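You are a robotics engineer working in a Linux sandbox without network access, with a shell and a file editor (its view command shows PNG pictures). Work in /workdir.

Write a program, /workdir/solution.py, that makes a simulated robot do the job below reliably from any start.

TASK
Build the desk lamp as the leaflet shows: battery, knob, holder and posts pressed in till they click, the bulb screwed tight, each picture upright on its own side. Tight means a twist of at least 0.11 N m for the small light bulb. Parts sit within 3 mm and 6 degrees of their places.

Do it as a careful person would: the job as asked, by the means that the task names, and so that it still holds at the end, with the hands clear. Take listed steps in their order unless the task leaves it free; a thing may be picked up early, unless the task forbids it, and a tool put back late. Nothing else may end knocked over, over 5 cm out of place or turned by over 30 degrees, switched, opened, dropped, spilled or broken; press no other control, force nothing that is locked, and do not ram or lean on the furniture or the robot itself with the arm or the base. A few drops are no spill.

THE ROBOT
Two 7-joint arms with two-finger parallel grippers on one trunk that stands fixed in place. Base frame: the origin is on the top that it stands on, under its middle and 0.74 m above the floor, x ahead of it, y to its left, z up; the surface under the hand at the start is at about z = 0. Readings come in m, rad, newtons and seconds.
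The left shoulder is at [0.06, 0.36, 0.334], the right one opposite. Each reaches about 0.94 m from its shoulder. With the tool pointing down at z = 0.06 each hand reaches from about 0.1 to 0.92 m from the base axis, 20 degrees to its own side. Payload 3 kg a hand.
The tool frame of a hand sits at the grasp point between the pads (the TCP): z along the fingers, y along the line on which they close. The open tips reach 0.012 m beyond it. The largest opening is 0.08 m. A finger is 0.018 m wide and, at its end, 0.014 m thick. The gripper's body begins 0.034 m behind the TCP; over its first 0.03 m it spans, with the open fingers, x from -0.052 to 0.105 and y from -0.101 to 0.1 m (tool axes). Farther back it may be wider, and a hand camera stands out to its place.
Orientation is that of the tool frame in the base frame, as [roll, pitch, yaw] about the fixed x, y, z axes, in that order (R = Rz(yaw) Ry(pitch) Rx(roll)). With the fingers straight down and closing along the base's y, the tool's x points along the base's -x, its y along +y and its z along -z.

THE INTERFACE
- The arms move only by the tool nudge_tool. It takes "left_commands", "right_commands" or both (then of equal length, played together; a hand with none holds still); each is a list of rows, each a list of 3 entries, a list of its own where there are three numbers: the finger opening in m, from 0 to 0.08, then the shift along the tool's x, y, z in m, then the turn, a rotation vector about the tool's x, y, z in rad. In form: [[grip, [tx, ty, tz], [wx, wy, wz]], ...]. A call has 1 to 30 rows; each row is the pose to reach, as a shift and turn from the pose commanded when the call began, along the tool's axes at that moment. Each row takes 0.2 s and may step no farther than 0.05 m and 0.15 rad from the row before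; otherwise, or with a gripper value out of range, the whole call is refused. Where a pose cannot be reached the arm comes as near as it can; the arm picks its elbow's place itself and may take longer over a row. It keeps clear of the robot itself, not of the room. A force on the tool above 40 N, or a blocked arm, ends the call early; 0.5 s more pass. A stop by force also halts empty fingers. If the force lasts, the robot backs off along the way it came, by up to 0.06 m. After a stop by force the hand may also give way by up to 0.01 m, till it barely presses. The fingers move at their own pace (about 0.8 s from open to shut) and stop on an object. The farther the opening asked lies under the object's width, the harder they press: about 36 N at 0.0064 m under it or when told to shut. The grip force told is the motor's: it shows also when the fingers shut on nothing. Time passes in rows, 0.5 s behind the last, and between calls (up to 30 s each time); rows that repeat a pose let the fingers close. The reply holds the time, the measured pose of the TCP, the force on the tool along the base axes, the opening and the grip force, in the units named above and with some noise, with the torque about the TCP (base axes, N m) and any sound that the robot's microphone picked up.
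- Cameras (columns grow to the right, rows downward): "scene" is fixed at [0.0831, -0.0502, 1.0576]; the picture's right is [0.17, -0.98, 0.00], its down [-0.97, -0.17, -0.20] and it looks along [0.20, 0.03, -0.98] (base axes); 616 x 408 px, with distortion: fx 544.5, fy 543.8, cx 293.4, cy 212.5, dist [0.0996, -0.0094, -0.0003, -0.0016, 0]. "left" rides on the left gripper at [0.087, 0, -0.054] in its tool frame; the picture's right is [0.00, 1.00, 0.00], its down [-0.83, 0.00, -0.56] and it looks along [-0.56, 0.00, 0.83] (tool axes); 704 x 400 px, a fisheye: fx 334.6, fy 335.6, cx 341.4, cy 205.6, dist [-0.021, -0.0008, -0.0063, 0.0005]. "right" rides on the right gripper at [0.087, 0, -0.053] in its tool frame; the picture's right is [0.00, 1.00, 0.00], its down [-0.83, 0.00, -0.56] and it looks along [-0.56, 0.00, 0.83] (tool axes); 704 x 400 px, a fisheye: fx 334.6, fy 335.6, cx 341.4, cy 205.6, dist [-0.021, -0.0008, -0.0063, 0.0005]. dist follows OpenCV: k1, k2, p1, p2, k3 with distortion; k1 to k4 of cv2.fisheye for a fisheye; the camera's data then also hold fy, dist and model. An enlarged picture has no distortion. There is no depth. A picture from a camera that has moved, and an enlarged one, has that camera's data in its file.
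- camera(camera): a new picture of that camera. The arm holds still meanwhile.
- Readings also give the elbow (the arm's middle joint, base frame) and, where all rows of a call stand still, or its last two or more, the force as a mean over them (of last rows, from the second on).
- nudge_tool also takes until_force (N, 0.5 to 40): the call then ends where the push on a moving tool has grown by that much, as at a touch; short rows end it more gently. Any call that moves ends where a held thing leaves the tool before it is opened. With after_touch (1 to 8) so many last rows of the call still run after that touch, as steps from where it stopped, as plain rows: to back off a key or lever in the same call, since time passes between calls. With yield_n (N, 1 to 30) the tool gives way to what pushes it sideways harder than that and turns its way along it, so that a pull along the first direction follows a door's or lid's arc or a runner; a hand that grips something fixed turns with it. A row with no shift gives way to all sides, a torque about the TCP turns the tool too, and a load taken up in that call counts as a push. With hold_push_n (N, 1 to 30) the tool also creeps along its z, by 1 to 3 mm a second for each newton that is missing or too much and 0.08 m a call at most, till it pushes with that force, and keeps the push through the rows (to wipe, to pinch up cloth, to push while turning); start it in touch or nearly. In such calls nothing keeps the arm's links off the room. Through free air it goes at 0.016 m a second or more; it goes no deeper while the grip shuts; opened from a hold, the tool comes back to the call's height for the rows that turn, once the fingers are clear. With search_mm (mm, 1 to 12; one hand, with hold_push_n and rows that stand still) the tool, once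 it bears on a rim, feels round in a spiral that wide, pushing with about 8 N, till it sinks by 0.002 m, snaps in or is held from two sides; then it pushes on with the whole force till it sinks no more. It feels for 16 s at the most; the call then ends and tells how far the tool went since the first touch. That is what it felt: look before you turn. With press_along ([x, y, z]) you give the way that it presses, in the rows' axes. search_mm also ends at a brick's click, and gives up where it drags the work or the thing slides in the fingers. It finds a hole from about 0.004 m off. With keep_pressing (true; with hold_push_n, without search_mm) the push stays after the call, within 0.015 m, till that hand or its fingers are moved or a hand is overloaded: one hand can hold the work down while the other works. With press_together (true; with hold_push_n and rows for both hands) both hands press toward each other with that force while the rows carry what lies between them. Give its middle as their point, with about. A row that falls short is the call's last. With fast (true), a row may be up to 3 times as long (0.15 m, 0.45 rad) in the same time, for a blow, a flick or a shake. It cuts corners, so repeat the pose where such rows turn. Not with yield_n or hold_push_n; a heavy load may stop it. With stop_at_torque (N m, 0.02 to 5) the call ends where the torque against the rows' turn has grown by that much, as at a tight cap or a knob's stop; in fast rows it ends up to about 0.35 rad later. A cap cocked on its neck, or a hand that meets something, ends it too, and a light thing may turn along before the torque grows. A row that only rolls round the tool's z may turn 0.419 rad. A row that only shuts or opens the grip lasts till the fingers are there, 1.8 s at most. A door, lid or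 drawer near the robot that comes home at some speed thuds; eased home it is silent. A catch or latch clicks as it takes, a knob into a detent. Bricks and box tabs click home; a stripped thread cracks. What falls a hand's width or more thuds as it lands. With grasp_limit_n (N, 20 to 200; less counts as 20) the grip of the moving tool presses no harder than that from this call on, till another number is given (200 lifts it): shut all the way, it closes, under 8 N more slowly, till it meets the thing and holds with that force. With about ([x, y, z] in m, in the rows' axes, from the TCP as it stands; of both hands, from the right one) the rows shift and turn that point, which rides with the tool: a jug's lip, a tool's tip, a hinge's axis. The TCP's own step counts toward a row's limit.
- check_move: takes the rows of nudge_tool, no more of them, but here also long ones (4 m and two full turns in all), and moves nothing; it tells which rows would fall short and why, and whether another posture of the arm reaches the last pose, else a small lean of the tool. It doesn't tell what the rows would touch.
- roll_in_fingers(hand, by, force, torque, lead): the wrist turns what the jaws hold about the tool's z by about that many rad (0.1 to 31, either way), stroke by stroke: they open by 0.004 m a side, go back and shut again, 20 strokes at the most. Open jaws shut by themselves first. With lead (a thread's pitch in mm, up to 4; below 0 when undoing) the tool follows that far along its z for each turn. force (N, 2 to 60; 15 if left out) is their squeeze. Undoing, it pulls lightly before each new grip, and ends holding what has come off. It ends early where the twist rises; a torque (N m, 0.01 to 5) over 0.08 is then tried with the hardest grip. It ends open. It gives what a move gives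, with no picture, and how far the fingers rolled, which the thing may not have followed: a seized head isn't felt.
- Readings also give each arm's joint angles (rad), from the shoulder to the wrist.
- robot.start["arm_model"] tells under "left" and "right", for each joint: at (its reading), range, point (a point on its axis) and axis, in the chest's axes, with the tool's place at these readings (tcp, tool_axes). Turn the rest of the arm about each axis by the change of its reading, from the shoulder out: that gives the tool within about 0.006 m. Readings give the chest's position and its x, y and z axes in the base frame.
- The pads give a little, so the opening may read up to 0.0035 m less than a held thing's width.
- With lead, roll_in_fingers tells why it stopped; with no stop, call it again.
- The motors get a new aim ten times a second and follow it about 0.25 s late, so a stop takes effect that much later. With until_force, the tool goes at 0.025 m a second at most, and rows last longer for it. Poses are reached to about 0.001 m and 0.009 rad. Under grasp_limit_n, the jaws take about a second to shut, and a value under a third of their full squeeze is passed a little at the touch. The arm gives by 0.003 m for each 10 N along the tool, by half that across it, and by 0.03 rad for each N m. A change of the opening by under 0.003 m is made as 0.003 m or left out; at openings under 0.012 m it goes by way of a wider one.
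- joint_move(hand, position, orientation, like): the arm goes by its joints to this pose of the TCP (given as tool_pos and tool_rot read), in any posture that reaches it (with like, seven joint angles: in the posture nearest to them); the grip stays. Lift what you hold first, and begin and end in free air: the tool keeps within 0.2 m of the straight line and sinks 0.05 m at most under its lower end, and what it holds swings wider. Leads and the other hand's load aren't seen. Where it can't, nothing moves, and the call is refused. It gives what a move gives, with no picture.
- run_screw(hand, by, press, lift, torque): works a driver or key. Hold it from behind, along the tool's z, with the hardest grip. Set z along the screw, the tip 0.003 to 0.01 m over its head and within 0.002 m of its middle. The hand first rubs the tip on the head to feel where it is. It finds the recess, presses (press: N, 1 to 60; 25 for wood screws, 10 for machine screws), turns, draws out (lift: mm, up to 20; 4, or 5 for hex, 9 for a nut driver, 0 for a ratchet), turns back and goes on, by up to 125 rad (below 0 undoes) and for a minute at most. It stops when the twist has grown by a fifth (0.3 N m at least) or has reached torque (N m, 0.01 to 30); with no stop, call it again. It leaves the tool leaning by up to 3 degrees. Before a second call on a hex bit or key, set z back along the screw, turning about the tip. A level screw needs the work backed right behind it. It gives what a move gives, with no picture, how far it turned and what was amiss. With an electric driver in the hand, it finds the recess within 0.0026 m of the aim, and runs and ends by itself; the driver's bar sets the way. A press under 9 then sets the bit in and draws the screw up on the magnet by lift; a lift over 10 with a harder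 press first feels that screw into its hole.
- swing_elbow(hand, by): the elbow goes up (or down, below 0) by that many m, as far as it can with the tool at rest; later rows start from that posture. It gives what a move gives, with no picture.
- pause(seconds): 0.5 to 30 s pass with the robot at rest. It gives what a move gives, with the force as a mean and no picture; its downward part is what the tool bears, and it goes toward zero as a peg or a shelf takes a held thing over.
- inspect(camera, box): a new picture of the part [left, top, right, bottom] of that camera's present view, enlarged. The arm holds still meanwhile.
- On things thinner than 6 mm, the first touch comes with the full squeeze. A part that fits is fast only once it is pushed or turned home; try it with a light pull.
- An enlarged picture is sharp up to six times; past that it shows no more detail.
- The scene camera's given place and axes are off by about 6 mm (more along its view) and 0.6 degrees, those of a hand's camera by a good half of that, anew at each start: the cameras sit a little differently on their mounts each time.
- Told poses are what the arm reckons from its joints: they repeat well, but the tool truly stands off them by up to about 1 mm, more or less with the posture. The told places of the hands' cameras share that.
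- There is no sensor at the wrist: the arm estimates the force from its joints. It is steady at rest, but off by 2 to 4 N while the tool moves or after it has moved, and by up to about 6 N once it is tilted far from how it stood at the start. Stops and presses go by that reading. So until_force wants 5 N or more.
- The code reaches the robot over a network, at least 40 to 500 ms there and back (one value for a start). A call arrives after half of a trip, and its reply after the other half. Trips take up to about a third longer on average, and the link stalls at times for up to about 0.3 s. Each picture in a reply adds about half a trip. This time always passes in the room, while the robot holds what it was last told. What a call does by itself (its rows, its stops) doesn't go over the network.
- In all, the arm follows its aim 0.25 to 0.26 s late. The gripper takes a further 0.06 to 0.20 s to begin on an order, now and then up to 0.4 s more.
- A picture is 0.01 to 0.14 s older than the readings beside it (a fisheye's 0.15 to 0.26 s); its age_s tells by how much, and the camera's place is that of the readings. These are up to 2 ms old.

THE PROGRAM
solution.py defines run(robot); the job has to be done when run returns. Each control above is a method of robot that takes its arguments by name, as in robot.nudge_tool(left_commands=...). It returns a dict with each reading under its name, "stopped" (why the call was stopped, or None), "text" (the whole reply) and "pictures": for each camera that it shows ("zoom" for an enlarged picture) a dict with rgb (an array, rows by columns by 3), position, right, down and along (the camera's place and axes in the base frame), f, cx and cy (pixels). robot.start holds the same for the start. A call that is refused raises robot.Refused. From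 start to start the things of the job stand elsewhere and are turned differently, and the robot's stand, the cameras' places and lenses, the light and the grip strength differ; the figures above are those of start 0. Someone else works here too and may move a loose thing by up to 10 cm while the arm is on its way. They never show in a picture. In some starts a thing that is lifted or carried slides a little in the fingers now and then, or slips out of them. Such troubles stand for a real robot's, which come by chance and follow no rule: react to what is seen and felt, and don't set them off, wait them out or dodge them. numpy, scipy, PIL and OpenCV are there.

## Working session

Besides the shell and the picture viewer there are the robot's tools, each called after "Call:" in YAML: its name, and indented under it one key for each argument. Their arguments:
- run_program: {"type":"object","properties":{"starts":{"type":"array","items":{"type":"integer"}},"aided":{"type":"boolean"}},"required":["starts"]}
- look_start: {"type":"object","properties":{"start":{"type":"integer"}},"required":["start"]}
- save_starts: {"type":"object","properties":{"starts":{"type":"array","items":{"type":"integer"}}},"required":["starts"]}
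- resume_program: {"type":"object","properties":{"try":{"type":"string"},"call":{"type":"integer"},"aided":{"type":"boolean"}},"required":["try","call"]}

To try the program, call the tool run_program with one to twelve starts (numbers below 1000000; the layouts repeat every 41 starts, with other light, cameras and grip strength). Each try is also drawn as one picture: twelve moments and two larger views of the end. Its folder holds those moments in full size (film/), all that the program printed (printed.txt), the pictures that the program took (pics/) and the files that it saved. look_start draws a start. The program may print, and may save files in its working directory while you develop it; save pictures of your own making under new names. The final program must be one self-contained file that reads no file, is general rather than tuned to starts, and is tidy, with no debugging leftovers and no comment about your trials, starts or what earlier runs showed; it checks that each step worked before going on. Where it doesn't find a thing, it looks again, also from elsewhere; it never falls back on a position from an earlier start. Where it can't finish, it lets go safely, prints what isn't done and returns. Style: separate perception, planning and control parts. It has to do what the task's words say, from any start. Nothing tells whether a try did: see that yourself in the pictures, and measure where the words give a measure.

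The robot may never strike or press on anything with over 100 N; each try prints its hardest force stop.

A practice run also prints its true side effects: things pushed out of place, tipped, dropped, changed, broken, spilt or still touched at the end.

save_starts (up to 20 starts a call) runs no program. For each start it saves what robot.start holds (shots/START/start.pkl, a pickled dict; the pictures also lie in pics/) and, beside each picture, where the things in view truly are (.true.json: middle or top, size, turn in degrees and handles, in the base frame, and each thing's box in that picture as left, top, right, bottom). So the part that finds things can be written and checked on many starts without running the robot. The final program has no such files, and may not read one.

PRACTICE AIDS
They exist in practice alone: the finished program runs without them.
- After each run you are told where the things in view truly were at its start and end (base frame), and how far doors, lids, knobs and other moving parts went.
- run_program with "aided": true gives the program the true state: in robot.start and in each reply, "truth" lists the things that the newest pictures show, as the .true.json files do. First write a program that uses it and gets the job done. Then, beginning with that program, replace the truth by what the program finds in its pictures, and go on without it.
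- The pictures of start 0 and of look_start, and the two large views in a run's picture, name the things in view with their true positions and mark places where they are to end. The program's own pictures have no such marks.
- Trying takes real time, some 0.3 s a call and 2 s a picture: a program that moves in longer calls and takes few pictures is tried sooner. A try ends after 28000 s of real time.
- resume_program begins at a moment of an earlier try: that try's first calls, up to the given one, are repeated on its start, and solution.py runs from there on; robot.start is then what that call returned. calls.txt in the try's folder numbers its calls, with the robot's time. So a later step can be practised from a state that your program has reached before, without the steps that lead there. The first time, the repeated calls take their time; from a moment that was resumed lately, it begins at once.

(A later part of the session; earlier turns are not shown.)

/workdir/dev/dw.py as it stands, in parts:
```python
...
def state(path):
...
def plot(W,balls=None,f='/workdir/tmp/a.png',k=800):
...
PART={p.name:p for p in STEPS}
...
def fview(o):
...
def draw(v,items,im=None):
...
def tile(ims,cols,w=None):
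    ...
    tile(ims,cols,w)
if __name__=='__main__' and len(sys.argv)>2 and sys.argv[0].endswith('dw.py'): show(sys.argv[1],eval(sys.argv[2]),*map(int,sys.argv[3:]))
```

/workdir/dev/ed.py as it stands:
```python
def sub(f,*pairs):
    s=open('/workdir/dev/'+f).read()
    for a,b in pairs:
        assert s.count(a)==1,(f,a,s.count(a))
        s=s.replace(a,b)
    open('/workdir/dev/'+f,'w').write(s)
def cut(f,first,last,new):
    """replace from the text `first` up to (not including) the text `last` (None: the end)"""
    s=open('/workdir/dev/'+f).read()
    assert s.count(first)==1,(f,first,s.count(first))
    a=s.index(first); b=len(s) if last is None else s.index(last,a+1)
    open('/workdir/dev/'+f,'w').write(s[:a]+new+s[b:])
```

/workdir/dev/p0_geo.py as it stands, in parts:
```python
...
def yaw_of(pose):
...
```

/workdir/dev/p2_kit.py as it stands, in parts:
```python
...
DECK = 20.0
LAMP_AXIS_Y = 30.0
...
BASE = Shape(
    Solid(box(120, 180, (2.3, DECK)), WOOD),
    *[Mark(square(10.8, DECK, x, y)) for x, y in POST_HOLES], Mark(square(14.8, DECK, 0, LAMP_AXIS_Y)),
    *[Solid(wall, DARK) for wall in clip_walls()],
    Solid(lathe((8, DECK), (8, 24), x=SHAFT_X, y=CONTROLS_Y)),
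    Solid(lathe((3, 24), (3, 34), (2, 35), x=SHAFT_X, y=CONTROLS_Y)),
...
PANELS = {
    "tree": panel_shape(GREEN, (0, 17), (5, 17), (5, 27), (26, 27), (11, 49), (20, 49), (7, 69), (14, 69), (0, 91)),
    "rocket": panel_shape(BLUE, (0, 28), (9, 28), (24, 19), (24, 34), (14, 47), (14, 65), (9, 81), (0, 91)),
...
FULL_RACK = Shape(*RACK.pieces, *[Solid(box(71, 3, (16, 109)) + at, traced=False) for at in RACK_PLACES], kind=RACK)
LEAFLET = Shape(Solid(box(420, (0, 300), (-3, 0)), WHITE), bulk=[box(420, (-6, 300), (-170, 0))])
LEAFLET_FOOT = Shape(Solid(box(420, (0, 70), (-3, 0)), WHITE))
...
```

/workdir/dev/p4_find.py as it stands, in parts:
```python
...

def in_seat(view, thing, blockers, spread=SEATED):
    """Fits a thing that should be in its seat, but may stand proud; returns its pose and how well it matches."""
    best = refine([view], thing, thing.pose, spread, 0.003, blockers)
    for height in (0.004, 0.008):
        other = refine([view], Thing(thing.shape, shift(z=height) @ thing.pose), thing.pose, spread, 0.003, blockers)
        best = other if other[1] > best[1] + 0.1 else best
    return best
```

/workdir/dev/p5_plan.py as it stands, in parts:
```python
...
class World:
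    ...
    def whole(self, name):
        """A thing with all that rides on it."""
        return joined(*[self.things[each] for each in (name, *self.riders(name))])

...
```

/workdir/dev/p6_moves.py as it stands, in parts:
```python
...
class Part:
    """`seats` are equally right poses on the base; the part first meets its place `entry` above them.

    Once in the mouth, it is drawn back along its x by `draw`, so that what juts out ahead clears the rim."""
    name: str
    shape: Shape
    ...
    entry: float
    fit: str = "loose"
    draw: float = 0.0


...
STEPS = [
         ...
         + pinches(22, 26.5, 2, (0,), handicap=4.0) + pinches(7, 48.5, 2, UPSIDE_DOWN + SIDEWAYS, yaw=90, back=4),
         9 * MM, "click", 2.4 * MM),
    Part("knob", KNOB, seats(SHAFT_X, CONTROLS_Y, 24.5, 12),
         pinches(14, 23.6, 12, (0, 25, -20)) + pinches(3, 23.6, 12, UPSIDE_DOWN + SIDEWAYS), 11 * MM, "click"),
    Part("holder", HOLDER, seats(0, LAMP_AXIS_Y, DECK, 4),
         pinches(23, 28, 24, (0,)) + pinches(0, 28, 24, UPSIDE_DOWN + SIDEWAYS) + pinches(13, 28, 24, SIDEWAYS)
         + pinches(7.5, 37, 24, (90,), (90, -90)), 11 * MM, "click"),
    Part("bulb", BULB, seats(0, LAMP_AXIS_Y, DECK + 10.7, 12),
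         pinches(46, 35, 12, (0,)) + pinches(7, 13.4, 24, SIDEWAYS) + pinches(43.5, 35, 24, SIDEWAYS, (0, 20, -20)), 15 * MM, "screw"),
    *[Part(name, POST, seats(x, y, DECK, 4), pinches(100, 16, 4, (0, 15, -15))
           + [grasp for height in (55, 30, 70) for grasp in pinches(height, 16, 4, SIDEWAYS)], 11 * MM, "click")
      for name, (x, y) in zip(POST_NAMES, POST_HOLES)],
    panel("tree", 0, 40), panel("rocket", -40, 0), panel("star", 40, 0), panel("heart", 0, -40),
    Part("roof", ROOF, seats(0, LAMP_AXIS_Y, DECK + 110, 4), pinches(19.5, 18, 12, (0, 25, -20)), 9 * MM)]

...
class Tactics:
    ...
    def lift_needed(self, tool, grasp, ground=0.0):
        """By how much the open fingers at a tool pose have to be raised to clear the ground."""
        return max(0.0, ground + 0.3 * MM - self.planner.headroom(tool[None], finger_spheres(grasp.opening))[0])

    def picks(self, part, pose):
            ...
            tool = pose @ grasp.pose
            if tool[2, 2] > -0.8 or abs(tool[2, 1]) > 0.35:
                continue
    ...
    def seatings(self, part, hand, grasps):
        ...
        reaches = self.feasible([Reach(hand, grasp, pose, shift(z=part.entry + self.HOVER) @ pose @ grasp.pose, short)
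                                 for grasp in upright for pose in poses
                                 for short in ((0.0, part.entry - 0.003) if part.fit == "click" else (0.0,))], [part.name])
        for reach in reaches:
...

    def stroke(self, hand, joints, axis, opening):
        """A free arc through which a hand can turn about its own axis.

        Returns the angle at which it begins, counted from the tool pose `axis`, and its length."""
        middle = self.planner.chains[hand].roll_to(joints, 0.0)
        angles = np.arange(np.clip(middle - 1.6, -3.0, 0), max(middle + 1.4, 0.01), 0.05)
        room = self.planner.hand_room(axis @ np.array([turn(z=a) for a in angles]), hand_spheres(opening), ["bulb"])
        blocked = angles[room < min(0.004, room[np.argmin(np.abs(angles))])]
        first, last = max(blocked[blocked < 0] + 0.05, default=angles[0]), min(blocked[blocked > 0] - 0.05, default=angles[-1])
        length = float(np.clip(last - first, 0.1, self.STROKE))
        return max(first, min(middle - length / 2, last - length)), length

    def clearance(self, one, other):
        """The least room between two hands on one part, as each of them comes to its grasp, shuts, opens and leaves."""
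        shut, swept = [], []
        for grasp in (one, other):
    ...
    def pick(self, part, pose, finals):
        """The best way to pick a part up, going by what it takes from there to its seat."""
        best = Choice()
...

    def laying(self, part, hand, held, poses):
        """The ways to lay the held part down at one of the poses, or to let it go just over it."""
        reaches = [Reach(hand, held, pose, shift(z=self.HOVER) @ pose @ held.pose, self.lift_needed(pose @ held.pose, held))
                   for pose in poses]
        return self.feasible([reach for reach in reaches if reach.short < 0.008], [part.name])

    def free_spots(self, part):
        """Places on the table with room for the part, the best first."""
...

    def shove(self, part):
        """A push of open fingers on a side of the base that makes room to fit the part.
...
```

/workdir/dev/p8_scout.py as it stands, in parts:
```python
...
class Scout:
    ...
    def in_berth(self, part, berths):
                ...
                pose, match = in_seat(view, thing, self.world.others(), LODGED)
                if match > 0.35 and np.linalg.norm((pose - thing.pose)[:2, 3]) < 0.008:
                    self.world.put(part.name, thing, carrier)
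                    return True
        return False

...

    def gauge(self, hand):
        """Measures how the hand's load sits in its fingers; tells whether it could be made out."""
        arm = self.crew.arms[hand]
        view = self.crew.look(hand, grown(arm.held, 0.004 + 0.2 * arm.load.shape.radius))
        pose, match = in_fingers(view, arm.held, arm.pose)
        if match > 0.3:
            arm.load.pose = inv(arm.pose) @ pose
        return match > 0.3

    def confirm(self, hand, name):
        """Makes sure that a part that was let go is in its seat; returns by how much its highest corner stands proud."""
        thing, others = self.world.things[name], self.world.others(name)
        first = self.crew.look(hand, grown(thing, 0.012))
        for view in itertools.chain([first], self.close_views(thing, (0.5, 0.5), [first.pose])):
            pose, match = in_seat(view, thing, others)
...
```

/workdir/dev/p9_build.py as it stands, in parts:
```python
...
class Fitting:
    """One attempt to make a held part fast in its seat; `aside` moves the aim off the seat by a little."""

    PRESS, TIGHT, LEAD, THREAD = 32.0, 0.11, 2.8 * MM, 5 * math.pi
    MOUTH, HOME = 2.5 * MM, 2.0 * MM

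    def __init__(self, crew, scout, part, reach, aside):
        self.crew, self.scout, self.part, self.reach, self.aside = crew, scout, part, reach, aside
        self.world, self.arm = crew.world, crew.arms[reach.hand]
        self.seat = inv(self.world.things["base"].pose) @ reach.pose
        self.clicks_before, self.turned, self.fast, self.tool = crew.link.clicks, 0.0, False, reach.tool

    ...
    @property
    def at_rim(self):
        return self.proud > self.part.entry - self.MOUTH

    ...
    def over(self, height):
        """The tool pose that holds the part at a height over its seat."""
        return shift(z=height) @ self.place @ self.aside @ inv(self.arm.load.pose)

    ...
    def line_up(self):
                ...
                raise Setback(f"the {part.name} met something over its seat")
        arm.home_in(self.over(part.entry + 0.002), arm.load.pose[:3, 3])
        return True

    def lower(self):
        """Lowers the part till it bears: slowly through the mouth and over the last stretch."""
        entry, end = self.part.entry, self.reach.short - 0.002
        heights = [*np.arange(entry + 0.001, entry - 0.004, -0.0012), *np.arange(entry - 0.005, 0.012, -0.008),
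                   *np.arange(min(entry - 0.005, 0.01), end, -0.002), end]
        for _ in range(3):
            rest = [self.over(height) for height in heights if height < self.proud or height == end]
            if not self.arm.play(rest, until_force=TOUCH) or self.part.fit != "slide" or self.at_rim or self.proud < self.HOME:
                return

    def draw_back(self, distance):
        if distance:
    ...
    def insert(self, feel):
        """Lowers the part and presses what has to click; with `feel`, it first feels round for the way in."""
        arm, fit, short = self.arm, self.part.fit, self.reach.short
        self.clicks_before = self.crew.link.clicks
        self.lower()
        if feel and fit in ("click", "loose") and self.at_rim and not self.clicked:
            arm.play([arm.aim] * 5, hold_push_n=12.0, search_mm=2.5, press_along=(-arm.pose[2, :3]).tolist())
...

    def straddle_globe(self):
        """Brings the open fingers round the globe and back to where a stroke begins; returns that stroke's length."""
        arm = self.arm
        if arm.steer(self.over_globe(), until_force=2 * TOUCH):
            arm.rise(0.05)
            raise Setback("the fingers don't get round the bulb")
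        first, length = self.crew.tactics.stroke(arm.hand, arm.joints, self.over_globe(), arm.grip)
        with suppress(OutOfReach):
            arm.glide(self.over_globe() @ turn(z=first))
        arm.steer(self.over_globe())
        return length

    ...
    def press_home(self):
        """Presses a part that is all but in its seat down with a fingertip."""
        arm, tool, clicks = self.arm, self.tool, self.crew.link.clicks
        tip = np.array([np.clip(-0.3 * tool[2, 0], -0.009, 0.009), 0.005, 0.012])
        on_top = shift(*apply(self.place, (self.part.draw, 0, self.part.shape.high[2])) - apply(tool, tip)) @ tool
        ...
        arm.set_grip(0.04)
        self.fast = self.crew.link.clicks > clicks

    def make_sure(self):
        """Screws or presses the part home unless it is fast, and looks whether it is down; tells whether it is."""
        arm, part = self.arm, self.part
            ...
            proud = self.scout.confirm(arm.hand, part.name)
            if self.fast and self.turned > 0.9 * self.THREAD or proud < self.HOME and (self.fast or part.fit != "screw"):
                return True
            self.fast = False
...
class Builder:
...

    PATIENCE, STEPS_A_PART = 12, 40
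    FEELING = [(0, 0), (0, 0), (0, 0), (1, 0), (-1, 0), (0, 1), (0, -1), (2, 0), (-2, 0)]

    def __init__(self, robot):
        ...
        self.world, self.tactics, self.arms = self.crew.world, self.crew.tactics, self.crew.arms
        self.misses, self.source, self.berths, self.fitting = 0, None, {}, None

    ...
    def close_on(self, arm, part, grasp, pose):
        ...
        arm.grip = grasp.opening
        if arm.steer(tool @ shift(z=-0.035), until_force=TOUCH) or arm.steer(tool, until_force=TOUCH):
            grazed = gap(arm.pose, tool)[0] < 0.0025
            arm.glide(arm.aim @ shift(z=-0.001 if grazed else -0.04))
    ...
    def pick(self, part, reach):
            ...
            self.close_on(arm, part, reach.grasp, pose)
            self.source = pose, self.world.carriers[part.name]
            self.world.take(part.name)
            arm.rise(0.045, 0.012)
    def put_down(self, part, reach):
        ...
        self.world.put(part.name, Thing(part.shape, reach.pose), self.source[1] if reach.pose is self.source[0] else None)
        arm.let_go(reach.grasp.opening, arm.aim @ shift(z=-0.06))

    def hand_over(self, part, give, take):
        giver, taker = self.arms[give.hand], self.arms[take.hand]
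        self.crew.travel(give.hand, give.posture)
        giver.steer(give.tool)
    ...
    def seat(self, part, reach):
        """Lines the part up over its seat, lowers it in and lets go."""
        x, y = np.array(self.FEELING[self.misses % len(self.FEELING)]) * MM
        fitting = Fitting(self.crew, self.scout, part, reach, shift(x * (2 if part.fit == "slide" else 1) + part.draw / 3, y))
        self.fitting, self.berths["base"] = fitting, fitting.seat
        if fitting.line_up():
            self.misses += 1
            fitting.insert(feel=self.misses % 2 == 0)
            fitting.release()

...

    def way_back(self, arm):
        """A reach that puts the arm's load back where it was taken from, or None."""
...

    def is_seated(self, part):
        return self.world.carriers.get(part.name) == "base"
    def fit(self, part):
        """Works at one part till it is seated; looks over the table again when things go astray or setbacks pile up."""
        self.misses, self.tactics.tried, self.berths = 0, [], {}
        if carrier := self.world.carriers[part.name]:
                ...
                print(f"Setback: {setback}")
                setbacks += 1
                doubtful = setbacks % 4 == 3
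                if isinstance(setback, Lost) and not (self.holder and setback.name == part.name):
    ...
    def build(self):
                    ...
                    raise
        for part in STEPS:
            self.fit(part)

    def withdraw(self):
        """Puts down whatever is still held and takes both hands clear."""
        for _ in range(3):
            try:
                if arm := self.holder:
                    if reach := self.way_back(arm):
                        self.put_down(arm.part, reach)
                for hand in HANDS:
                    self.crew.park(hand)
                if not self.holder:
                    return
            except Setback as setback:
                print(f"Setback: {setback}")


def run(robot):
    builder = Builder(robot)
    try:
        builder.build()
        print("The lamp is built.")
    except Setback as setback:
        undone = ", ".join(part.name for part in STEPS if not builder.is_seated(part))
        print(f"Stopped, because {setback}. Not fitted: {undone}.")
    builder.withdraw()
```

```bash
cd /workdir/runs; python3 - <<'E'
import re,glob
for d in sorted(glob.glob('02[78]_start*')):
    part=None; out=[]; cur=None
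    for l in open(d+'/log.txt'):
        if l.startswith('====='): part=l.split(' after')[0][6:]
        m=re.match(r'\s*(\d+)\s+[\d.]+ (\w+)\s+(\w+)\s+(\w+)\s+\[\s*(\S+)\s+(\S+)\s+(\S+)\s*\]',l)
        if not m: continue
        who,z=m.group(2),float(m.group(7))
        if who=='home_in': cur=dict(part=part,top=z); 
        if who=='lower' and cur is not None:
            if 'low' not in cur: out.append(cur)
            cur['low']=z; cur['snap']='snap' in l
    print(d, ' '.join('%s:%.1f%s'%(c['part'][:4],c['top']-c['low']-2,'*' if c['snap'] else '') for c in out))
E
```

```text
027_start10 batt:0.9 knob:8.7 hold:5.1 bulb:7.4 post:9.3 post:9.5 post:10.1 post:10.1 tree:110.0 rock:108.4 star:109.5 hear:109.5 roof:9.9
027_start11 batt:1.6 knob:10.1 hold:4.9 bulb:7.1 post:9.6 post:9.2 post:9.6 post:8.8 tree:109.6 rock:108.6 star:109.7 hear:109.6 roof:9.3
027_start2 batt:-1.0 batt:1.9 knob:9.0 hold:5.7 bulb:7.9 post:10.0 post:9.0 post:10.0 post:9.1 tree:109.9 rock:109.2 star:109.3 hear:109.0 roof:9.7
027_start6 batt:1.0 knob:0.7 hold:5.3 bulb:7.4 post:9.9 post:9.3 post:9.7 post:9.3 tree:110.1 rock:108.6 star:109.0 hear:109.6 roof:9.8
027_start7 batt:0.3 knob:1.0 hold:5.5 bulb:7.6 post:10.1 post:10.2 post:10.1 post:9.7 tree:109.0 rock:109.0 star:108.7 hear:108.3 roof:10.1
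027_start8 batt:-0.7 knob:9.3 hold:5.6 bulb:7.2 post:10.1 post:9.6 post:10.1 post:10.3 tree:109.3 rock:109.8 star:107.8 hear:109.7 roof:10.2
028_start0 batt:0.0 batt:-1.1 knob:9.4 hold:4.3 bulb:7.8 post:9.8 post:8.9 post:9.4 post:8.9 tree:109.9 rock:109.0 star:110.4 hear:109.5 roof:10.2
028_start12 batt:1.8 knob:8.8 hold:5.0 bulb:8.3 post:9.9 post:9.4 post:9.3 post:9.7 tree:110.1 rock:108.6 star:109.9 hear:109.4 roof:10.3
028_start13 batt:2.2 knob:0.8 hold:5.5 bulb:7.8 post:9.3 post:9.3 post:8.9 post:9.2 tree:110.2 rock:109.4 star:109.9 hear:109.0 roof:9.8
028_start14 batt:1.4 knob:9.4 hold:5.9 bulb:7.5 post:9.3 post:9.8 post:10.2 post:9.7 tree:109.7 rock:110.5 star:108.8 hear:110.7 roof:9.6
028_start15 batt:-0.3 batt:0.6 knob:9.8 hold:4.9 bulb:8.1 post:9.4 post:10.0 post:9.6 post:9.7 tree:109.9 rock:109.4 star:109.2 hear:109.8 roof:9.9
028_start16 batt:-0.7 knob:9.7 hold:5.4 bulb:7.6 post:9.7 post:9.1 post:9.6 post:9.7 tree:109.9 rock:108.9 star:110.5 hear:109.1 roof:9.7
028_start17 batt:2.3 knob:1.2 hold:5.4 bulb:6.9 post:9.4 post:0.0 post:9.1 post:9.2 tree:108.8 rock:108.4 star:109.2 hear:109.1 roof:1.6 roof:-1.9
028_start18 batt:-0.4 batt:1.6 knob:9.1 hold:4.3 bulb:7.6 post:10.1 post:8.6 post:9.1 post:9.5 tree:108.6 rock:109.0 star:108.9 hear:109.6 roof:10.1
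028_start19 batt:-0.6 knob:9.7 hold:5.7
028_start9 batt:2.2 knob:9.0 hold:4.8 bulb:7.3 post:8.9 post:9.5 post:9.8 post:9.9 tree:109.0 rock:109.5 star:109.7 hear:108.8 roof:9.5
```

```bash
cd /workdir/dev; cat > /tmp/e1.py <<'E'
exec(open('/workdir/dev/ed.py').read())
# ---- parts
sub('p6_moves.py',
('''    """`seats` are equally right poses on the base; the part first meets its place `entry` above them.

    Once in the mouth, it is drawn back along its x by `draw`, so that what juts out ahead clears the rim."""''',
'''    """`seats` are equally right poses on the base; the part first meets its place `entry` above them.

    It may be let go `short` over its seat, to be pressed home with a fingertip. Once in the mouth,
    it is drawn back along its x by `draw`, so that what juts out ahead clears the rim."""'''),
('''    fit: str = "loose"
    draw''','''    fit: str = "loose"
    short: float = 0.0
    draw'''),
('''9 * MM, "click", 2.4 * MM),''','''10 * MM, "click", 3 * MM, 2.4 * MM),'''),
('''UPSIDE_DOWN + SIDEWAYS), 11 * MM, "click"),
    Part("holder"''','''UPSIDE_DOWN + SIDEWAYS), 11 * MM, "click", 8 * MM),
    Part("holder"'''),
('''(90, -90)), 11 * MM, "click"),''','''(90, -90)), 11 * MM, "click", 8 * MM),'''),
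('''pinches(43.5, 35, 24, SIDEWAYS, (0, 20, -20)), 15 * MM, "screw"),''','''pinches(43.5, 35, 24, SIDEWAYS, (0, 20, -20))
         + pinches(30, 60, 24, (75, 105), (90, -90)), 15 * MM, "screw"),'''),
('''SIDEWAYS)], 11 * MM, "click")''','''SIDEWAYS)], 11 * MM, "click", 8 * MM)'''),
('''pinches(19.5, 18, 12, (0, 25, -20)), 9 * MM)]''','''pinches(19.5, 18, 12, (0,)) + pinches(22.5, 18, 12, (25, -20)), 9 * MM)]'''),
('''for grasp in upright for pose in poses
                                 for short in ((0.0, part.entry - 0.003) if part.fit == "click" else (0.0,))], [part.name])''',
 '''for grasp in upright for pose in poses for short in {0.0, part.short}], [part.name])'''),
('''        return max(0.0, ground + 0.3 * MM - self.planner.headroom(tool[None], finger_spheres(grasp.opening))[0])''',
 '''        tips = box(0.018, grasp.opening + 0.028, (0, 0.012))
        return max(0.0, ground + 1.5 * MM - apply(tool, tips)[:, 2].min())'''),
('abs(tool[2, 1]) > 0.35','abs(tool[2, 1]) > 0.45'),
)
cut('p6_moves.py','    def stroke(','    def clearance(','''    def stroke(self, hand, joints, axis, opening):
        """The best free arc through which a hand can turn about its own axis.

        Returns the angle at which it begins, counted from the tool pose `axis`, its length,
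        and whether the hand has to rise over something to get there."""
        middle, step = self.planner.chains[hand].roll_to(joints, 0.0), 0.05
        angles = np.arange(np.clip(middle - 1.6, -3.0, 0), np.clip(middle + 1.4, 0.01, 3.0), step)
        room = self.planner.hand_room(axis @ np.array([turn(z=a) for a in angles]), hand_spheres(opening), ["bulb"])
        free = room >= min(0.004, room[np.argmin(np.abs(angles))])
        arcs = [(angles[a], angles[b - 1]) for a, b in np.flatnonzero(np.diff(np.r_[False, free, False])).reshape(-1, 2)]
        first, last = max(arcs, key=lambda arc: min(arc[1] - arc[0], self.STROKE) + 0.5 * (arc[0] - step < 0 < arc[1] + step))
        length = float(np.clip(last - first, 0.1, self.STROKE))
        return max(first, min(middle - length / 2, last - length)), length, not first - step < 0 < last + step

''')
cut('p6_moves.py','    def laying(','    def free_spots(','''    def laying(self, part, hand, held, poses):
        """The ways to lay the held part down at one of the poses, or to let it go just over it."""
        over = shift(z=self.HOVER + 0.7 * part.shape.radius)
        reaches = [Reach(hand, held, pose, over @ pose @ held.pose, self.lift_needed(pose @ held.pose, held)) for pose in poses]
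        return self.feasible([reach for reach in reaches if reach.short < 0.008], [part.name])

''')
sub('p6_moves.py',('''    def shove(self, part):''','''    def last_resort(self, part, hand, held):
        """A free place on the table for the held part just as it hangs in the fingers, from which it falls least; or None."""
        hung = [turn(z=k * math.pi / 4) @ FINGERS_DOWN @ turn(y=pitch) @ inv(held.pose) for k in range(8) for pitch in (0, 0.5, -0.5)]
        hung = [shift(*-apply(pose, part.shape.middle)[:2], -apply(pose, part.shape.points)[:, 2].min()) @ pose for pose in hung]
        for spot in self.free_spots(part)[:12]:
            if reaches := self.laying(part, hand, held, [shift(*spot) @ pose for pose in hung]):
                return min(reaches, key=lambda reach: reach.cost + 100 * apply(reach.pose, part.shape.middle)[2])
        return None

    def shove(self, part):'''))
# ---- perception
cut('p4_find.py','def in_seat(',None,'''def in_seat(view, thing, blockers, spread=SEATED):
    """Fits a thing that should be in its seat, but may stand proud or askew; returns its pose and how well it matches."""
    best = refine([view], thing, thing.pose, spread, 0.003, blockers)
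    middle = thing.pose @ shift(*thing.shape.middle)
    starts = [(shift(z=height) @ thing.pose, spread) for height in (0.004, 0.008)]
    if best[1] < 0.5 and thing.shape.radius < 0.04:
        starts += [(shift(z=0.004) @ middle @ turn(*tilt) @ inv(middle) @ thing.pose, LODGED)
                   for tilt in ((0.3, 0), (-0.3, 0), (0, 0.2), (0, -0.2))]
    for pose, doubt in starts:
        other = refine([view], Thing(thing.shape, pose), thing.pose, doubt, 0.003, blockers)
        best = other if other[1] > best[1] + 0.1 else best
    return best
''')
sub('p2_kit.py',('''LEAFLET = Shape''','''SHADE = Shape(Solid(box(83, 83, (DECK, 130)) + (0, LAMP_AXIS_Y, 0), traced=False))
LEAFLET = Shape'''))
sub('p5_plan.py',('''        """A thing with all that rides on it."""
        return joined(*[self.things[each] for each in (name, *self.riders(name))])''',
'''        """A thing with all that rides on it; between panels it is too dark to make anything out."""
        riders = [Thing(SHADE, self.things[name].pose) if each in PANELS else self.things[each] for each in self.riders(name)]
        return joined(self.things[name], *riders)'''))
sub('p8_scout.py',('''                if match > 0.35 and np.linalg.norm((pose - thing.pose)[:2, 3]) < 0.008:
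                    self.world.put(part.name, thing, carrier)
                    return True''','''                if match > 0.35 and np.linalg.norm((pose - thing.pose)[:2, 3]) < 0.008:
                    wedged = gap(pose, thing.pose)[1] > 0.15
                    self.world.put(part.name, *((Thing(part.shape, pose), None) if wedged else (thing, carrier)))
                    return True'''))
cut('p8_scout.py','    def gauge(','    def confirm(','''    def gauge(self, hand):
        """Measures how the hand's load sits in its fingers; if it can't be made out, looks whether it has swung far round."""
        arm = self.crew.arms[hand]
        view = self.crew.look(hand, grown(arm.held, 0.004 + 0.2 * arm.load.shape.radius))
        pose, match = in_fingers(view, arm.held, arm.pose)
        if match < 0.45:
            swung = [Thing(arm.load.shape, arm.pose @ turn(y=0.4 * k) @ arm.load.pose) for k in (-3, -2, -1, 1, 2, 3)]
            view = self.crew.look(hand, np.vstack([thing.corners for thing in swung]))
            other = max((in_fingers(view, thing, arm.pose) for thing in swung), key=lambda fit: fit[1])
            pose, match = other if other[1] > max(match + 0.15, 0.45) else (pose, match)
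        if match > 0.3:
            arm.load.pose = inv(arm.pose) @ pose

''')
# ---- fitting
sub('p9_build.py',
('''seat; `aside` moves the aim off the seat by a little."""''','''seat."""'''),
('''    MOUTH, HOME = 2.5 * MM, 2.0 * MM

    def __init__(self, crew, scout, part, reach, aside):
        self.crew, self.scout, self.part, self.reach, self.aside = crew, scout, part, reach, aside
''','''    MOUTH, HOME = 1.2 * MM, 2.0 * MM
    PECKS = 0.9 * MM * np.array([(0, 1), (0, -1), (1, 0), (-1, 0), (0, 2), (0, -2), (0, 0)])

    def __init__(self, crew, scout, part, reach):
        self.crew, self.scout, self.part, self.reach = crew, scout, part, reach
'''),
('''        self.clicks_before, self.turned,''','''        self.aside = (0.0, 0.0)
        self.clicks_before, self.turned,'''),
('''    def at_rim(self):
        return self.proud > self.part.entry - self.MOUTH''','''    def on_rim(self):
        return self.proud > self.part.entry - self.MOUTH and not self.clicked'''),
('''        """The tool pose that holds the part at a height over its seat."""
        return shift(z=height) @ self.place @ self.aside @ inv(self.arm.load.pose)''',
'''        """The tool pose that holds the part at a height over its seat, or a little aside of it."""
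        x, y = self.aside
        return shift(z=height) @ self.place @ shift(x + self.part.draw / 3, y) @ inv(self.arm.load.pose)'''),
('''        arm.home_in(self.over(part.entry + 0.002), arm.load.pose[:3, 3])
        return True
''','''        return True
'''),
('''        entry, end = self.part.entry, self.reach.short - 0.002
''','''        entry, end = self.part.entry, self.reach.short - 0.002
        self.arm.home_in(self.over(entry + 0.002), self.arm.load.pose[:3, 3])
'''),
('self.part.fit != "slide" or self.at_rim or','self.part.fit != "slide" or self.on_rim or'),
('''    def draw_back(''','''    def find_mouth(self):
        """Lowers the part; as long as it lands on the rim, lifts it and tries a little aside."""
        self.lower()
        for x, y in self.PECKS:
            if not self.on_rim:
                return
            self.arm.rise(0.005)
            self.aside = (2 * x if self.part.fit == "slide" else x, y)
            self.lower()

    def draw_back('''),
('''        self.clicks_before = self.crew.link.clicks
        self.lower()
        if feel and fit in ("click", "loose") and self.at_rim and not self.clicked:''','''        self.find_mouth()
        if feel and fit in ("click", "loose") and self.on_rim:'''),
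('''with `feel`, it first feels round for the way in."""''','''with `feel`, it rubs round on the rim for the way in."""'''),
('''        arm = self.arm
        if arm.steer(self.over_globe(), until_force=2 * TOUCH):
            arm.rise(0.05)
            raise Setback("the fingers don't get round the bulb")
        first, length = self.crew.tactics.stroke(arm.hand, arm.joints, self.over_globe(), arm.grip)
        with suppress(OutOfReach):
            arm.glide(self.over_globe() @ turn(z=first))
        arm.steer(self.over_globe())
        return length''','''        first, length, blocked = self.crew.tactics.stroke(self.arm.hand, self.arm.joints, self.over_globe(), self.arm.grip)
        self.come_to_globe(0.08 * blocked)
        with suppress(OutOfReach):
            self.arm.glide(self.over_globe(0.08 * blocked) @ turn(z=first))
        self.come_to_globe()
        return length'''),
('''    def straddle_globe(''','''    def come_to_globe(self, height=0.0):
        if self.arm.steer(self.over_globe(height), until_force=2 * TOUCH):
            self.arm.rise(0.05)
            raise Setback("the fingers don't get round the bulb")

    def straddle_globe('''),
('''        arm, tool, clicks = self.arm, self.tool, self.crew.link.clicks
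''','''        arm, tool = self.arm, self.tool
'''),
('''        self.fast = self.crew.link.clicks > clicks
''','''        self.fast = self.clicked
'''),
('''        """Screws or presses the part home unless it is fast, and looks whether it is down; tells whether it is."""''',
 '''        """Screws or presses the part home unless it is fast, and looks at it in its seat; tells whether it is home."""'''),
('''            if self.fast and self.turned > 0.9 * self.THREAD or proud < self.HOME and (self.fast or part.fit != "screw"):
                return True''','''            down = proud < self.HOME or self.turned > 0.9 * self.THREAD
            if {"click": self.clicked, "screw": self.fast and down}.get(part.fit, down):
                return True'''),
('''    PATIENCE, STEPS_A_PART = 12, 40
    FEELING = [(0, 0), (0, 0), (0, 0), (1, 0), (-1, 0), (0, 1), (0, -1), (2, 0), (-2, 0)]
''','''    PATIENCE, STEPS_A_PART, FUMBLES = 16, 60, 4
'''),
('''        self.misses, self.source, self.berths, self.fitting = 0, None, {}, None''','''        self.fumbles, self.source, self.berths, self.fitting = 0, None, {}, None'''),
('''arm.steer(tool, until_force=TOUCH):
            grazed''','''arm.steer(tool, 0.003, until_force=TOUCH):
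            grazed'''),
('''            self.source = pose, self.world.carriers[part.name]
''','''            self.source, self.fumbles = (pose, self.world.carriers[part.name]), 0
'''),
('''        arm.let_go(reach.grasp.opening, arm.aim @ shift(z=-0.06))

    def hand_over''','''        arm.let_go(reach.grasp.opening, arm.aim @ shift(z=-0.06))
        arm.set_grip(reach.grasp.gape)
        self.scout.locate(reach.hand, part.name)

    def hand_over'''),
('''        x, y = np.array(self.FEELING[self.misses % len(self.FEELING)]) * MM
        fitting = Fitting(self.crew, self.scout, part, reach, shift(x * (2 if part.fit == "slide" else 1) + part.draw / 3, y))
''','''        fitting = Fitting(self.crew, self.scout, part, reach)
'''),
('''            self.misses += 1
            fitting.insert(feel=self.misses % 2 == 0)
''','''            fitting.insert(feel=self.fumbles % 2 == 1)
'''),
('''        self.misses, self.tactics.tried, self.berths = 0, [], {}''','''        self.tactics.tried, self.berths = [], {}'''),
('''                setbacks += 1
''','''                setbacks, self.fumbles = setbacks + 1, self.fumbles + 1
'''),
)
cut('p9_build.py','    def way_back(','    def is_seated(','''    def way_down(self, arm, finals):
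        """A reach that lays the arm's load down: where it can be taken further, or back, or at least on a free place."""
        load = arm.part, arm.hand, arm.grasp
        return (self.tactics.resting_place(*load, finals) or cheapest(self.tactics.laying(*load, [self.source[0]]))
                or self.tactics.last_resort(*load))

    def advance(self, part):
        """Takes the part one step toward its seat; after too many setbacks with one grasp, it is laid down for a new one."""
        arm, finals = self.holder, self.tactics.final_grasps(part)
        if arm is None:
            step, reaches = self.pick, [self.tactics.pick(part, self.world.things[part.name].pose, finals).reach]
            if reaches[0] is None and (shove := self.tactics.shove(part)):
                return self.shove(*shove)
        elif self.fumbles < self.FUMBLES and (reach := cheapest(self.tactics.seatings(part, arm.hand, [arm.grasp]))):
            step, reaches = self.seat, [reach]
        elif self.fumbles < self.FUMBLES and (meeting := self.tactics.meeting(part, arm.hand, arm.grasp, finals)):
            step, reaches = self.hand_over, meeting
        else:
            step, reaches = self.put_down, [self.way_down(arm, finals)]
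        if reaches[0] is None:
            raise Setback(f"there is no way on with the {part.name}")
        try:
            step(part, *reaches)
        except Setback:
            self.tactics.tried += reaches
            raise

''')
cut('p9_build.py','    def withdraw(',None,'''    def withdraw(self):
        """Lays down whatever is still held, if need be right where it is, and takes both hands clear."""
        for _ in range(3):
            with suppress(Setback):
                if (arm := self.holder) and (reach := self.way_down(arm, self.tactics.final_grasps(arm.part))):
                    self.put_down(arm.part, reach)
        if arm := self.holder:
            with suppress(Setback):
                arm.glide(shift(z=-arm.pose[2, 3]) @ arm.aim, until_force=6.0)
            with suppress(Setback):
                arm.let_go(arm.WIDE, shift(z=0.06) @ arm.aim)
        for hand in 2 * HANDS:
            with suppress(Setback):
                self.crew.park(hand)


def run(robot):
    builder = Builder(robot)
    try:
        builder.build()
        print("The lamp is built.")
    except Setback as setback:
        undone = ", ".join(part.name for part in STEPS if not builder.is_seated(part))
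        print(f"Stopped, because {setback}. Not fitted: {undone}.")
    finally:
        builder.withdraw()
''')
E
python3 /tmp/e1.py && ./build.sh x_debug.py && python3 -c "import ast;ast.parse(open('/workdir/solution.py').read())"; sed -n 1,200p p9_build.py | grep -n "home_in\|def " 
```

```text
17:    def __init__(self, crew, scout, part, reach):
25:    def place(self):
29:    def proud(self):
33:    def on_rim(self):
37:    def clicked(self):
40:    def over(self, height):
45:    def gauge_panel(self):
52:    def line_up(self):
70:    def lower(self):
73:        self.arm.home_in(self.over(entry + 0.002), self.arm.load.pose[:3, 3])
81:    def find_mouth(self):
91:    def draw_back(self, distance):
95:    def insert(self, feel):
113:    def release(self):
118:    def over_globe(self, height=0.0):
123:    def come_to_globe(self, height=0.0):
128:    def straddle_globe(self):
137:    def screw(self):
154:    def press_home(self):
168:    def make_sure(self):
191:    def __init__(self, robot):
198:    def holder(self):
```

```bash
cd /workdir/dev; python3 - <<'E'
exec(open('/workdir/dev/ed.py').read())
sub('p9_build.py',('''    except Setback as setback:
        undone = ", ".join(part.name for part in STEPS if not builder.is_seated(part))
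        print(f"Stopped, because {setback}. Not fitted: {undone}.")
    finally:
        builder.withdraw()
''','''    except Exception as trouble:
        print(f"Stopped: {trouble}. Not fitted: {', '.join(part.name for part in builder.to_do)}.")
    builder.withdraw()
'''),
('''        for part in STEPS:
            self.fit(part)
''','''        while self.to_do:
            self.fit(self.to_do[0])
            self.to_do.pop(0)
'''),
('''        self.fumbles, self.source, self.berths, self.fitting = 0, None, {}, None''','''        self.to_do, self.fumbles, self.source, self.berths, self.fitting = list(STEPS), 0, None, {}, None'''))
E
cat > /tmp/t5.py <<'E'
exec(open('dw.py').read().split("if __name__")[0])
W,T=state('/workdir/runs/028_start17/state_roof.pkl')
ws=[]
with open('/workdir/runs/028_start17/wide.pkl','rb') as f:
    while True:
        try: ws.append(pickle.load(f))
        except EOFError: break
print([w['call'] for w in ws])
vs=[fview(w) for w in ws if w['call']>900][:8]
shape=W.whole('base').shape; b=W.things['base']; print(b.pose[:3,3]*1e3, np.degrees(yaw_of(b.pose)))
for v in vs:
    t0=time.time()
    fs=[spot(v,shape,p,0.01+min(shape.radius,.12),[]) for p in patches(v,shape,shape.main_colour,[])]
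    print([(round(f.score,2),(f.thing.pose[:2,3]*1e3).round(),round(np.degrees(yaw_of(f.thing.pose)),1)) for f in fs if f.thing],'%.1fs'%(time.time()-t0))
W,T=state('/workdir/runs/028_start19/state_bulb.pkl'); P=PART['bulb']
t0=time.time(); fin=T.final_grasps(P); c=T.pick(P,W.things['bulb'].pose,fin); print(c.cost,c.changes,c.reach and (c.reach.hand,c.reach.grasp.width,c.reach.tool),time.time()-t0)
if c.reach:
    th=W.things['bulb']; W.take('bulb')
    print('meeting',T.meeting(P,c.reach.hand,c.reach.grasp,fin)); r=T.resting_place(P,c.reach.hand,c.reach.grasp,fin); print(r and (r.pose,r.short)); r=T.last_resort(P,c.reach.hand,c.reach.grasp); print(r and (r.pose,r.short), time.time()-t0)
    W.put('bulb',th); plot(W,carry(c.reach.tool[None],finger_spheres(c.reach.grasp.opening))[0])
E
OMP_NUM_THREADS=1 python3 /tmp/t5.py
```

```text
[6, 9, 15, 18, 49, 52, 57, 60, 871, 874, 877, 917, 920, 923, 927, 931, 936, 939, 942, 945, 949, 953, 958, 961, 964, 967, 971, 975, 980, 983, 986, 989, 993, 997, 1002, 1005, 1008, 1011, 1015, 1019, 1024, 1027, 1030, 1033, 1037, 1041, 1046, 1049, 1052, 1055, 1059, 1063, 1068]
[368.12  87.6    0.15] 162.79212286651216
[(0.26, array([ 355., -126.]), np.float64(174.7)), (0.2, array([449., 318.]), np.float64(-166.6)), (0.2, array([ 354., -136.]), np.float64(174.7)), (0.46, array([373.,  87.]), np.float64(158.2))] 2.9s
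[(0.21, array([ 352., -146.]), np.float64(-5.3)), (0.24, array([ 354., -131.]), np.float64(174.7)), (0.56, array([372.,  86.]), np.float64(158.2))] 3.1s
[(0.57, array([373.,  84.]), np.float64(158.2)), (0.55, array([373.,  84.]), np.float64(158.1))] 2.8s
[(0.25, array([351.,  28.]), np.float64(-21.8)), (0.56, array([374.,  84.]), np.float64(158.2))] 2.9s
[(0.23, array([ 354., -146.]), np.float64(-5.3)), (0.24, array([ 355., -137.]), np.float64(174.6)), (0.4, array([374.,  86.]), np.float64(158.4)), (0.25, array([366.,  97.]), np.float64(166.8))] 4.0s
[(0.18, array([416., 456.]), np.float64(-166.8)), (0.54, array([373.,  86.]), np.float64(158.0)), (0.52, array([373.,  86.]), np.float64(158.0)), (0.18, array([490., 283.]), np.float64(102.2))] 3.3s
[(0.26, array([ 355., -126.]), np.float64(174.6)), (0.19, array([450., 318.]), np.float64(-166.7)), (0.2, array([ 353., -154.]), np.float64(174.7)), (0.52, array([374.,  87.]), np.float64(158.1))] 2.9s
[(0.22, array([ 353., -131.]), np.float64(-5.3)), (0.24, array([ 354., -126.]), np.float64(174.7)), (0.57, array([372.,  86.]), np.float64(158.1))] 3.5s
inf inf None 0.5363814830780029
```

```bash
cd /workdir/dev; cat > /tmp/t6.py <<'E'
exec(open('/tmp/t5.py').read().split("for v in vs")[0])
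ims=[]
for v in vs[:4]:
    sc,pose=search(v,shape,STANCES[BASE],(.373,.086),.02)[0]; pose,m=settle(v,Thing(shape,pose),RESTING,.008); print(round(sc,2),round(m,2))
    im=draw(v,[(shape,pose,[])]); c=v.pixels(apply(inv(v.pose)@pose,shape.middle)).astype(int); x0,y0=np.clip(c-150,0,v.size-300)
    pal=np.array([(80,160,220),(40,40,40),(255,255,255),(0,0,255),(255,0,0),(0,255,255),(0,200,0),(150,150,150),(255,0,255)],'u1')
    ims+= [im[y0:y0+300,x0:x0+300],pal[v.colours][y0:y0+300,x0:x0+300]]
tile(ims,4,330)
W,T=state('/workdir/runs/028_start19/state_bulb.pkl'); P=PART['bulb']; pose=W.things['bulb'].pose; print(pose)
print({h:len(g) for h,g in T.final_grasps(P).items()})
for g in P.grasps:
    tool=pose@g.pose
    if tool[2,2]>-.8 or abs(tool[2,1])>.45: continue
    back=T.lift_needed(tool,g)/-tool[2,2]; t=tool@shift(z=-back)
    balls=np.vstack([hand_spheres(g.opening),finger_spheres(g.width)])
    if g.width>.05: print(g.width,tool[2,:3],back*1e3,T.planner.hand_room(np.array([t,t@shift(z=-.03)]),balls,['bulb'])*1e3)
plot(W,f='/workdir/tmp/b.png')
E
OMP_NUM_THREADS=1 python3 /tmp/t6.py
```

```text
[6, 9, 15, 18, 49, 52, 57, 60, 871, 874, 877, 917, 920, 923, 927, 931, 936, 939, 942, 945, 949, 953, 958, 961, 964, 967, 971, 975, 980, 983, 986, 989, 993, 997, 1002, 1005, 1008, 1011, 1015, 1019, 1024, 1027, 1030, 1033, 1037, 1041, 1046, 1049, 1052, 1055, 1059, 1063, 1068]
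[368.12  87.6    0.15] 162.79212286651216
0.77 0.62
0.76 0.66
0.69 0.67
0.7 0.65
[[ 0.05 -0.98  0.2   0.45]
 [ 0.25  0.21  0.95 -0.35]
 [-0.97 -0.    0.26  0.01]
 [ 0.    0.    0.    1.  ]]
{'left': 12, 'right': 12}
0.06 [ 0.48 -0.03 -0.87] 4.531732589716148 [-29.16 -23.35]
0.06 [-0.48  0.03 -0.87] 4.531732589716151 [ -1.18 -23.35]
0.06 [ 0.25 -0.01 -0.97] 1.8075687717465077 [-38.28 -25.7 ]
0.06 [-0.25  0.01 -0.97] 1.8075687717465077 [-38.28 -25.7 ]
0.06 [ 0.  0. -1.] 0.0 [-16.   -12.69]
0.06 [-0. -0. -1.] 0.0 [-16.   -4.4]
0.06 [-0.25 -0.01 -0.97] 1.8069309485392462 [-7.14  0.26]
0.06 [ 0.25  0.01 -0.97] 1.8069309485392462 [-6.45 -7.73]
0.06 [-0.48 -0.03 -0.87] 4.530942364542422 [-1.17 26.82]
0.06 [ 0.48  0.03 -0.87] 4.530942364542417 [-20.19 -23.27]
```

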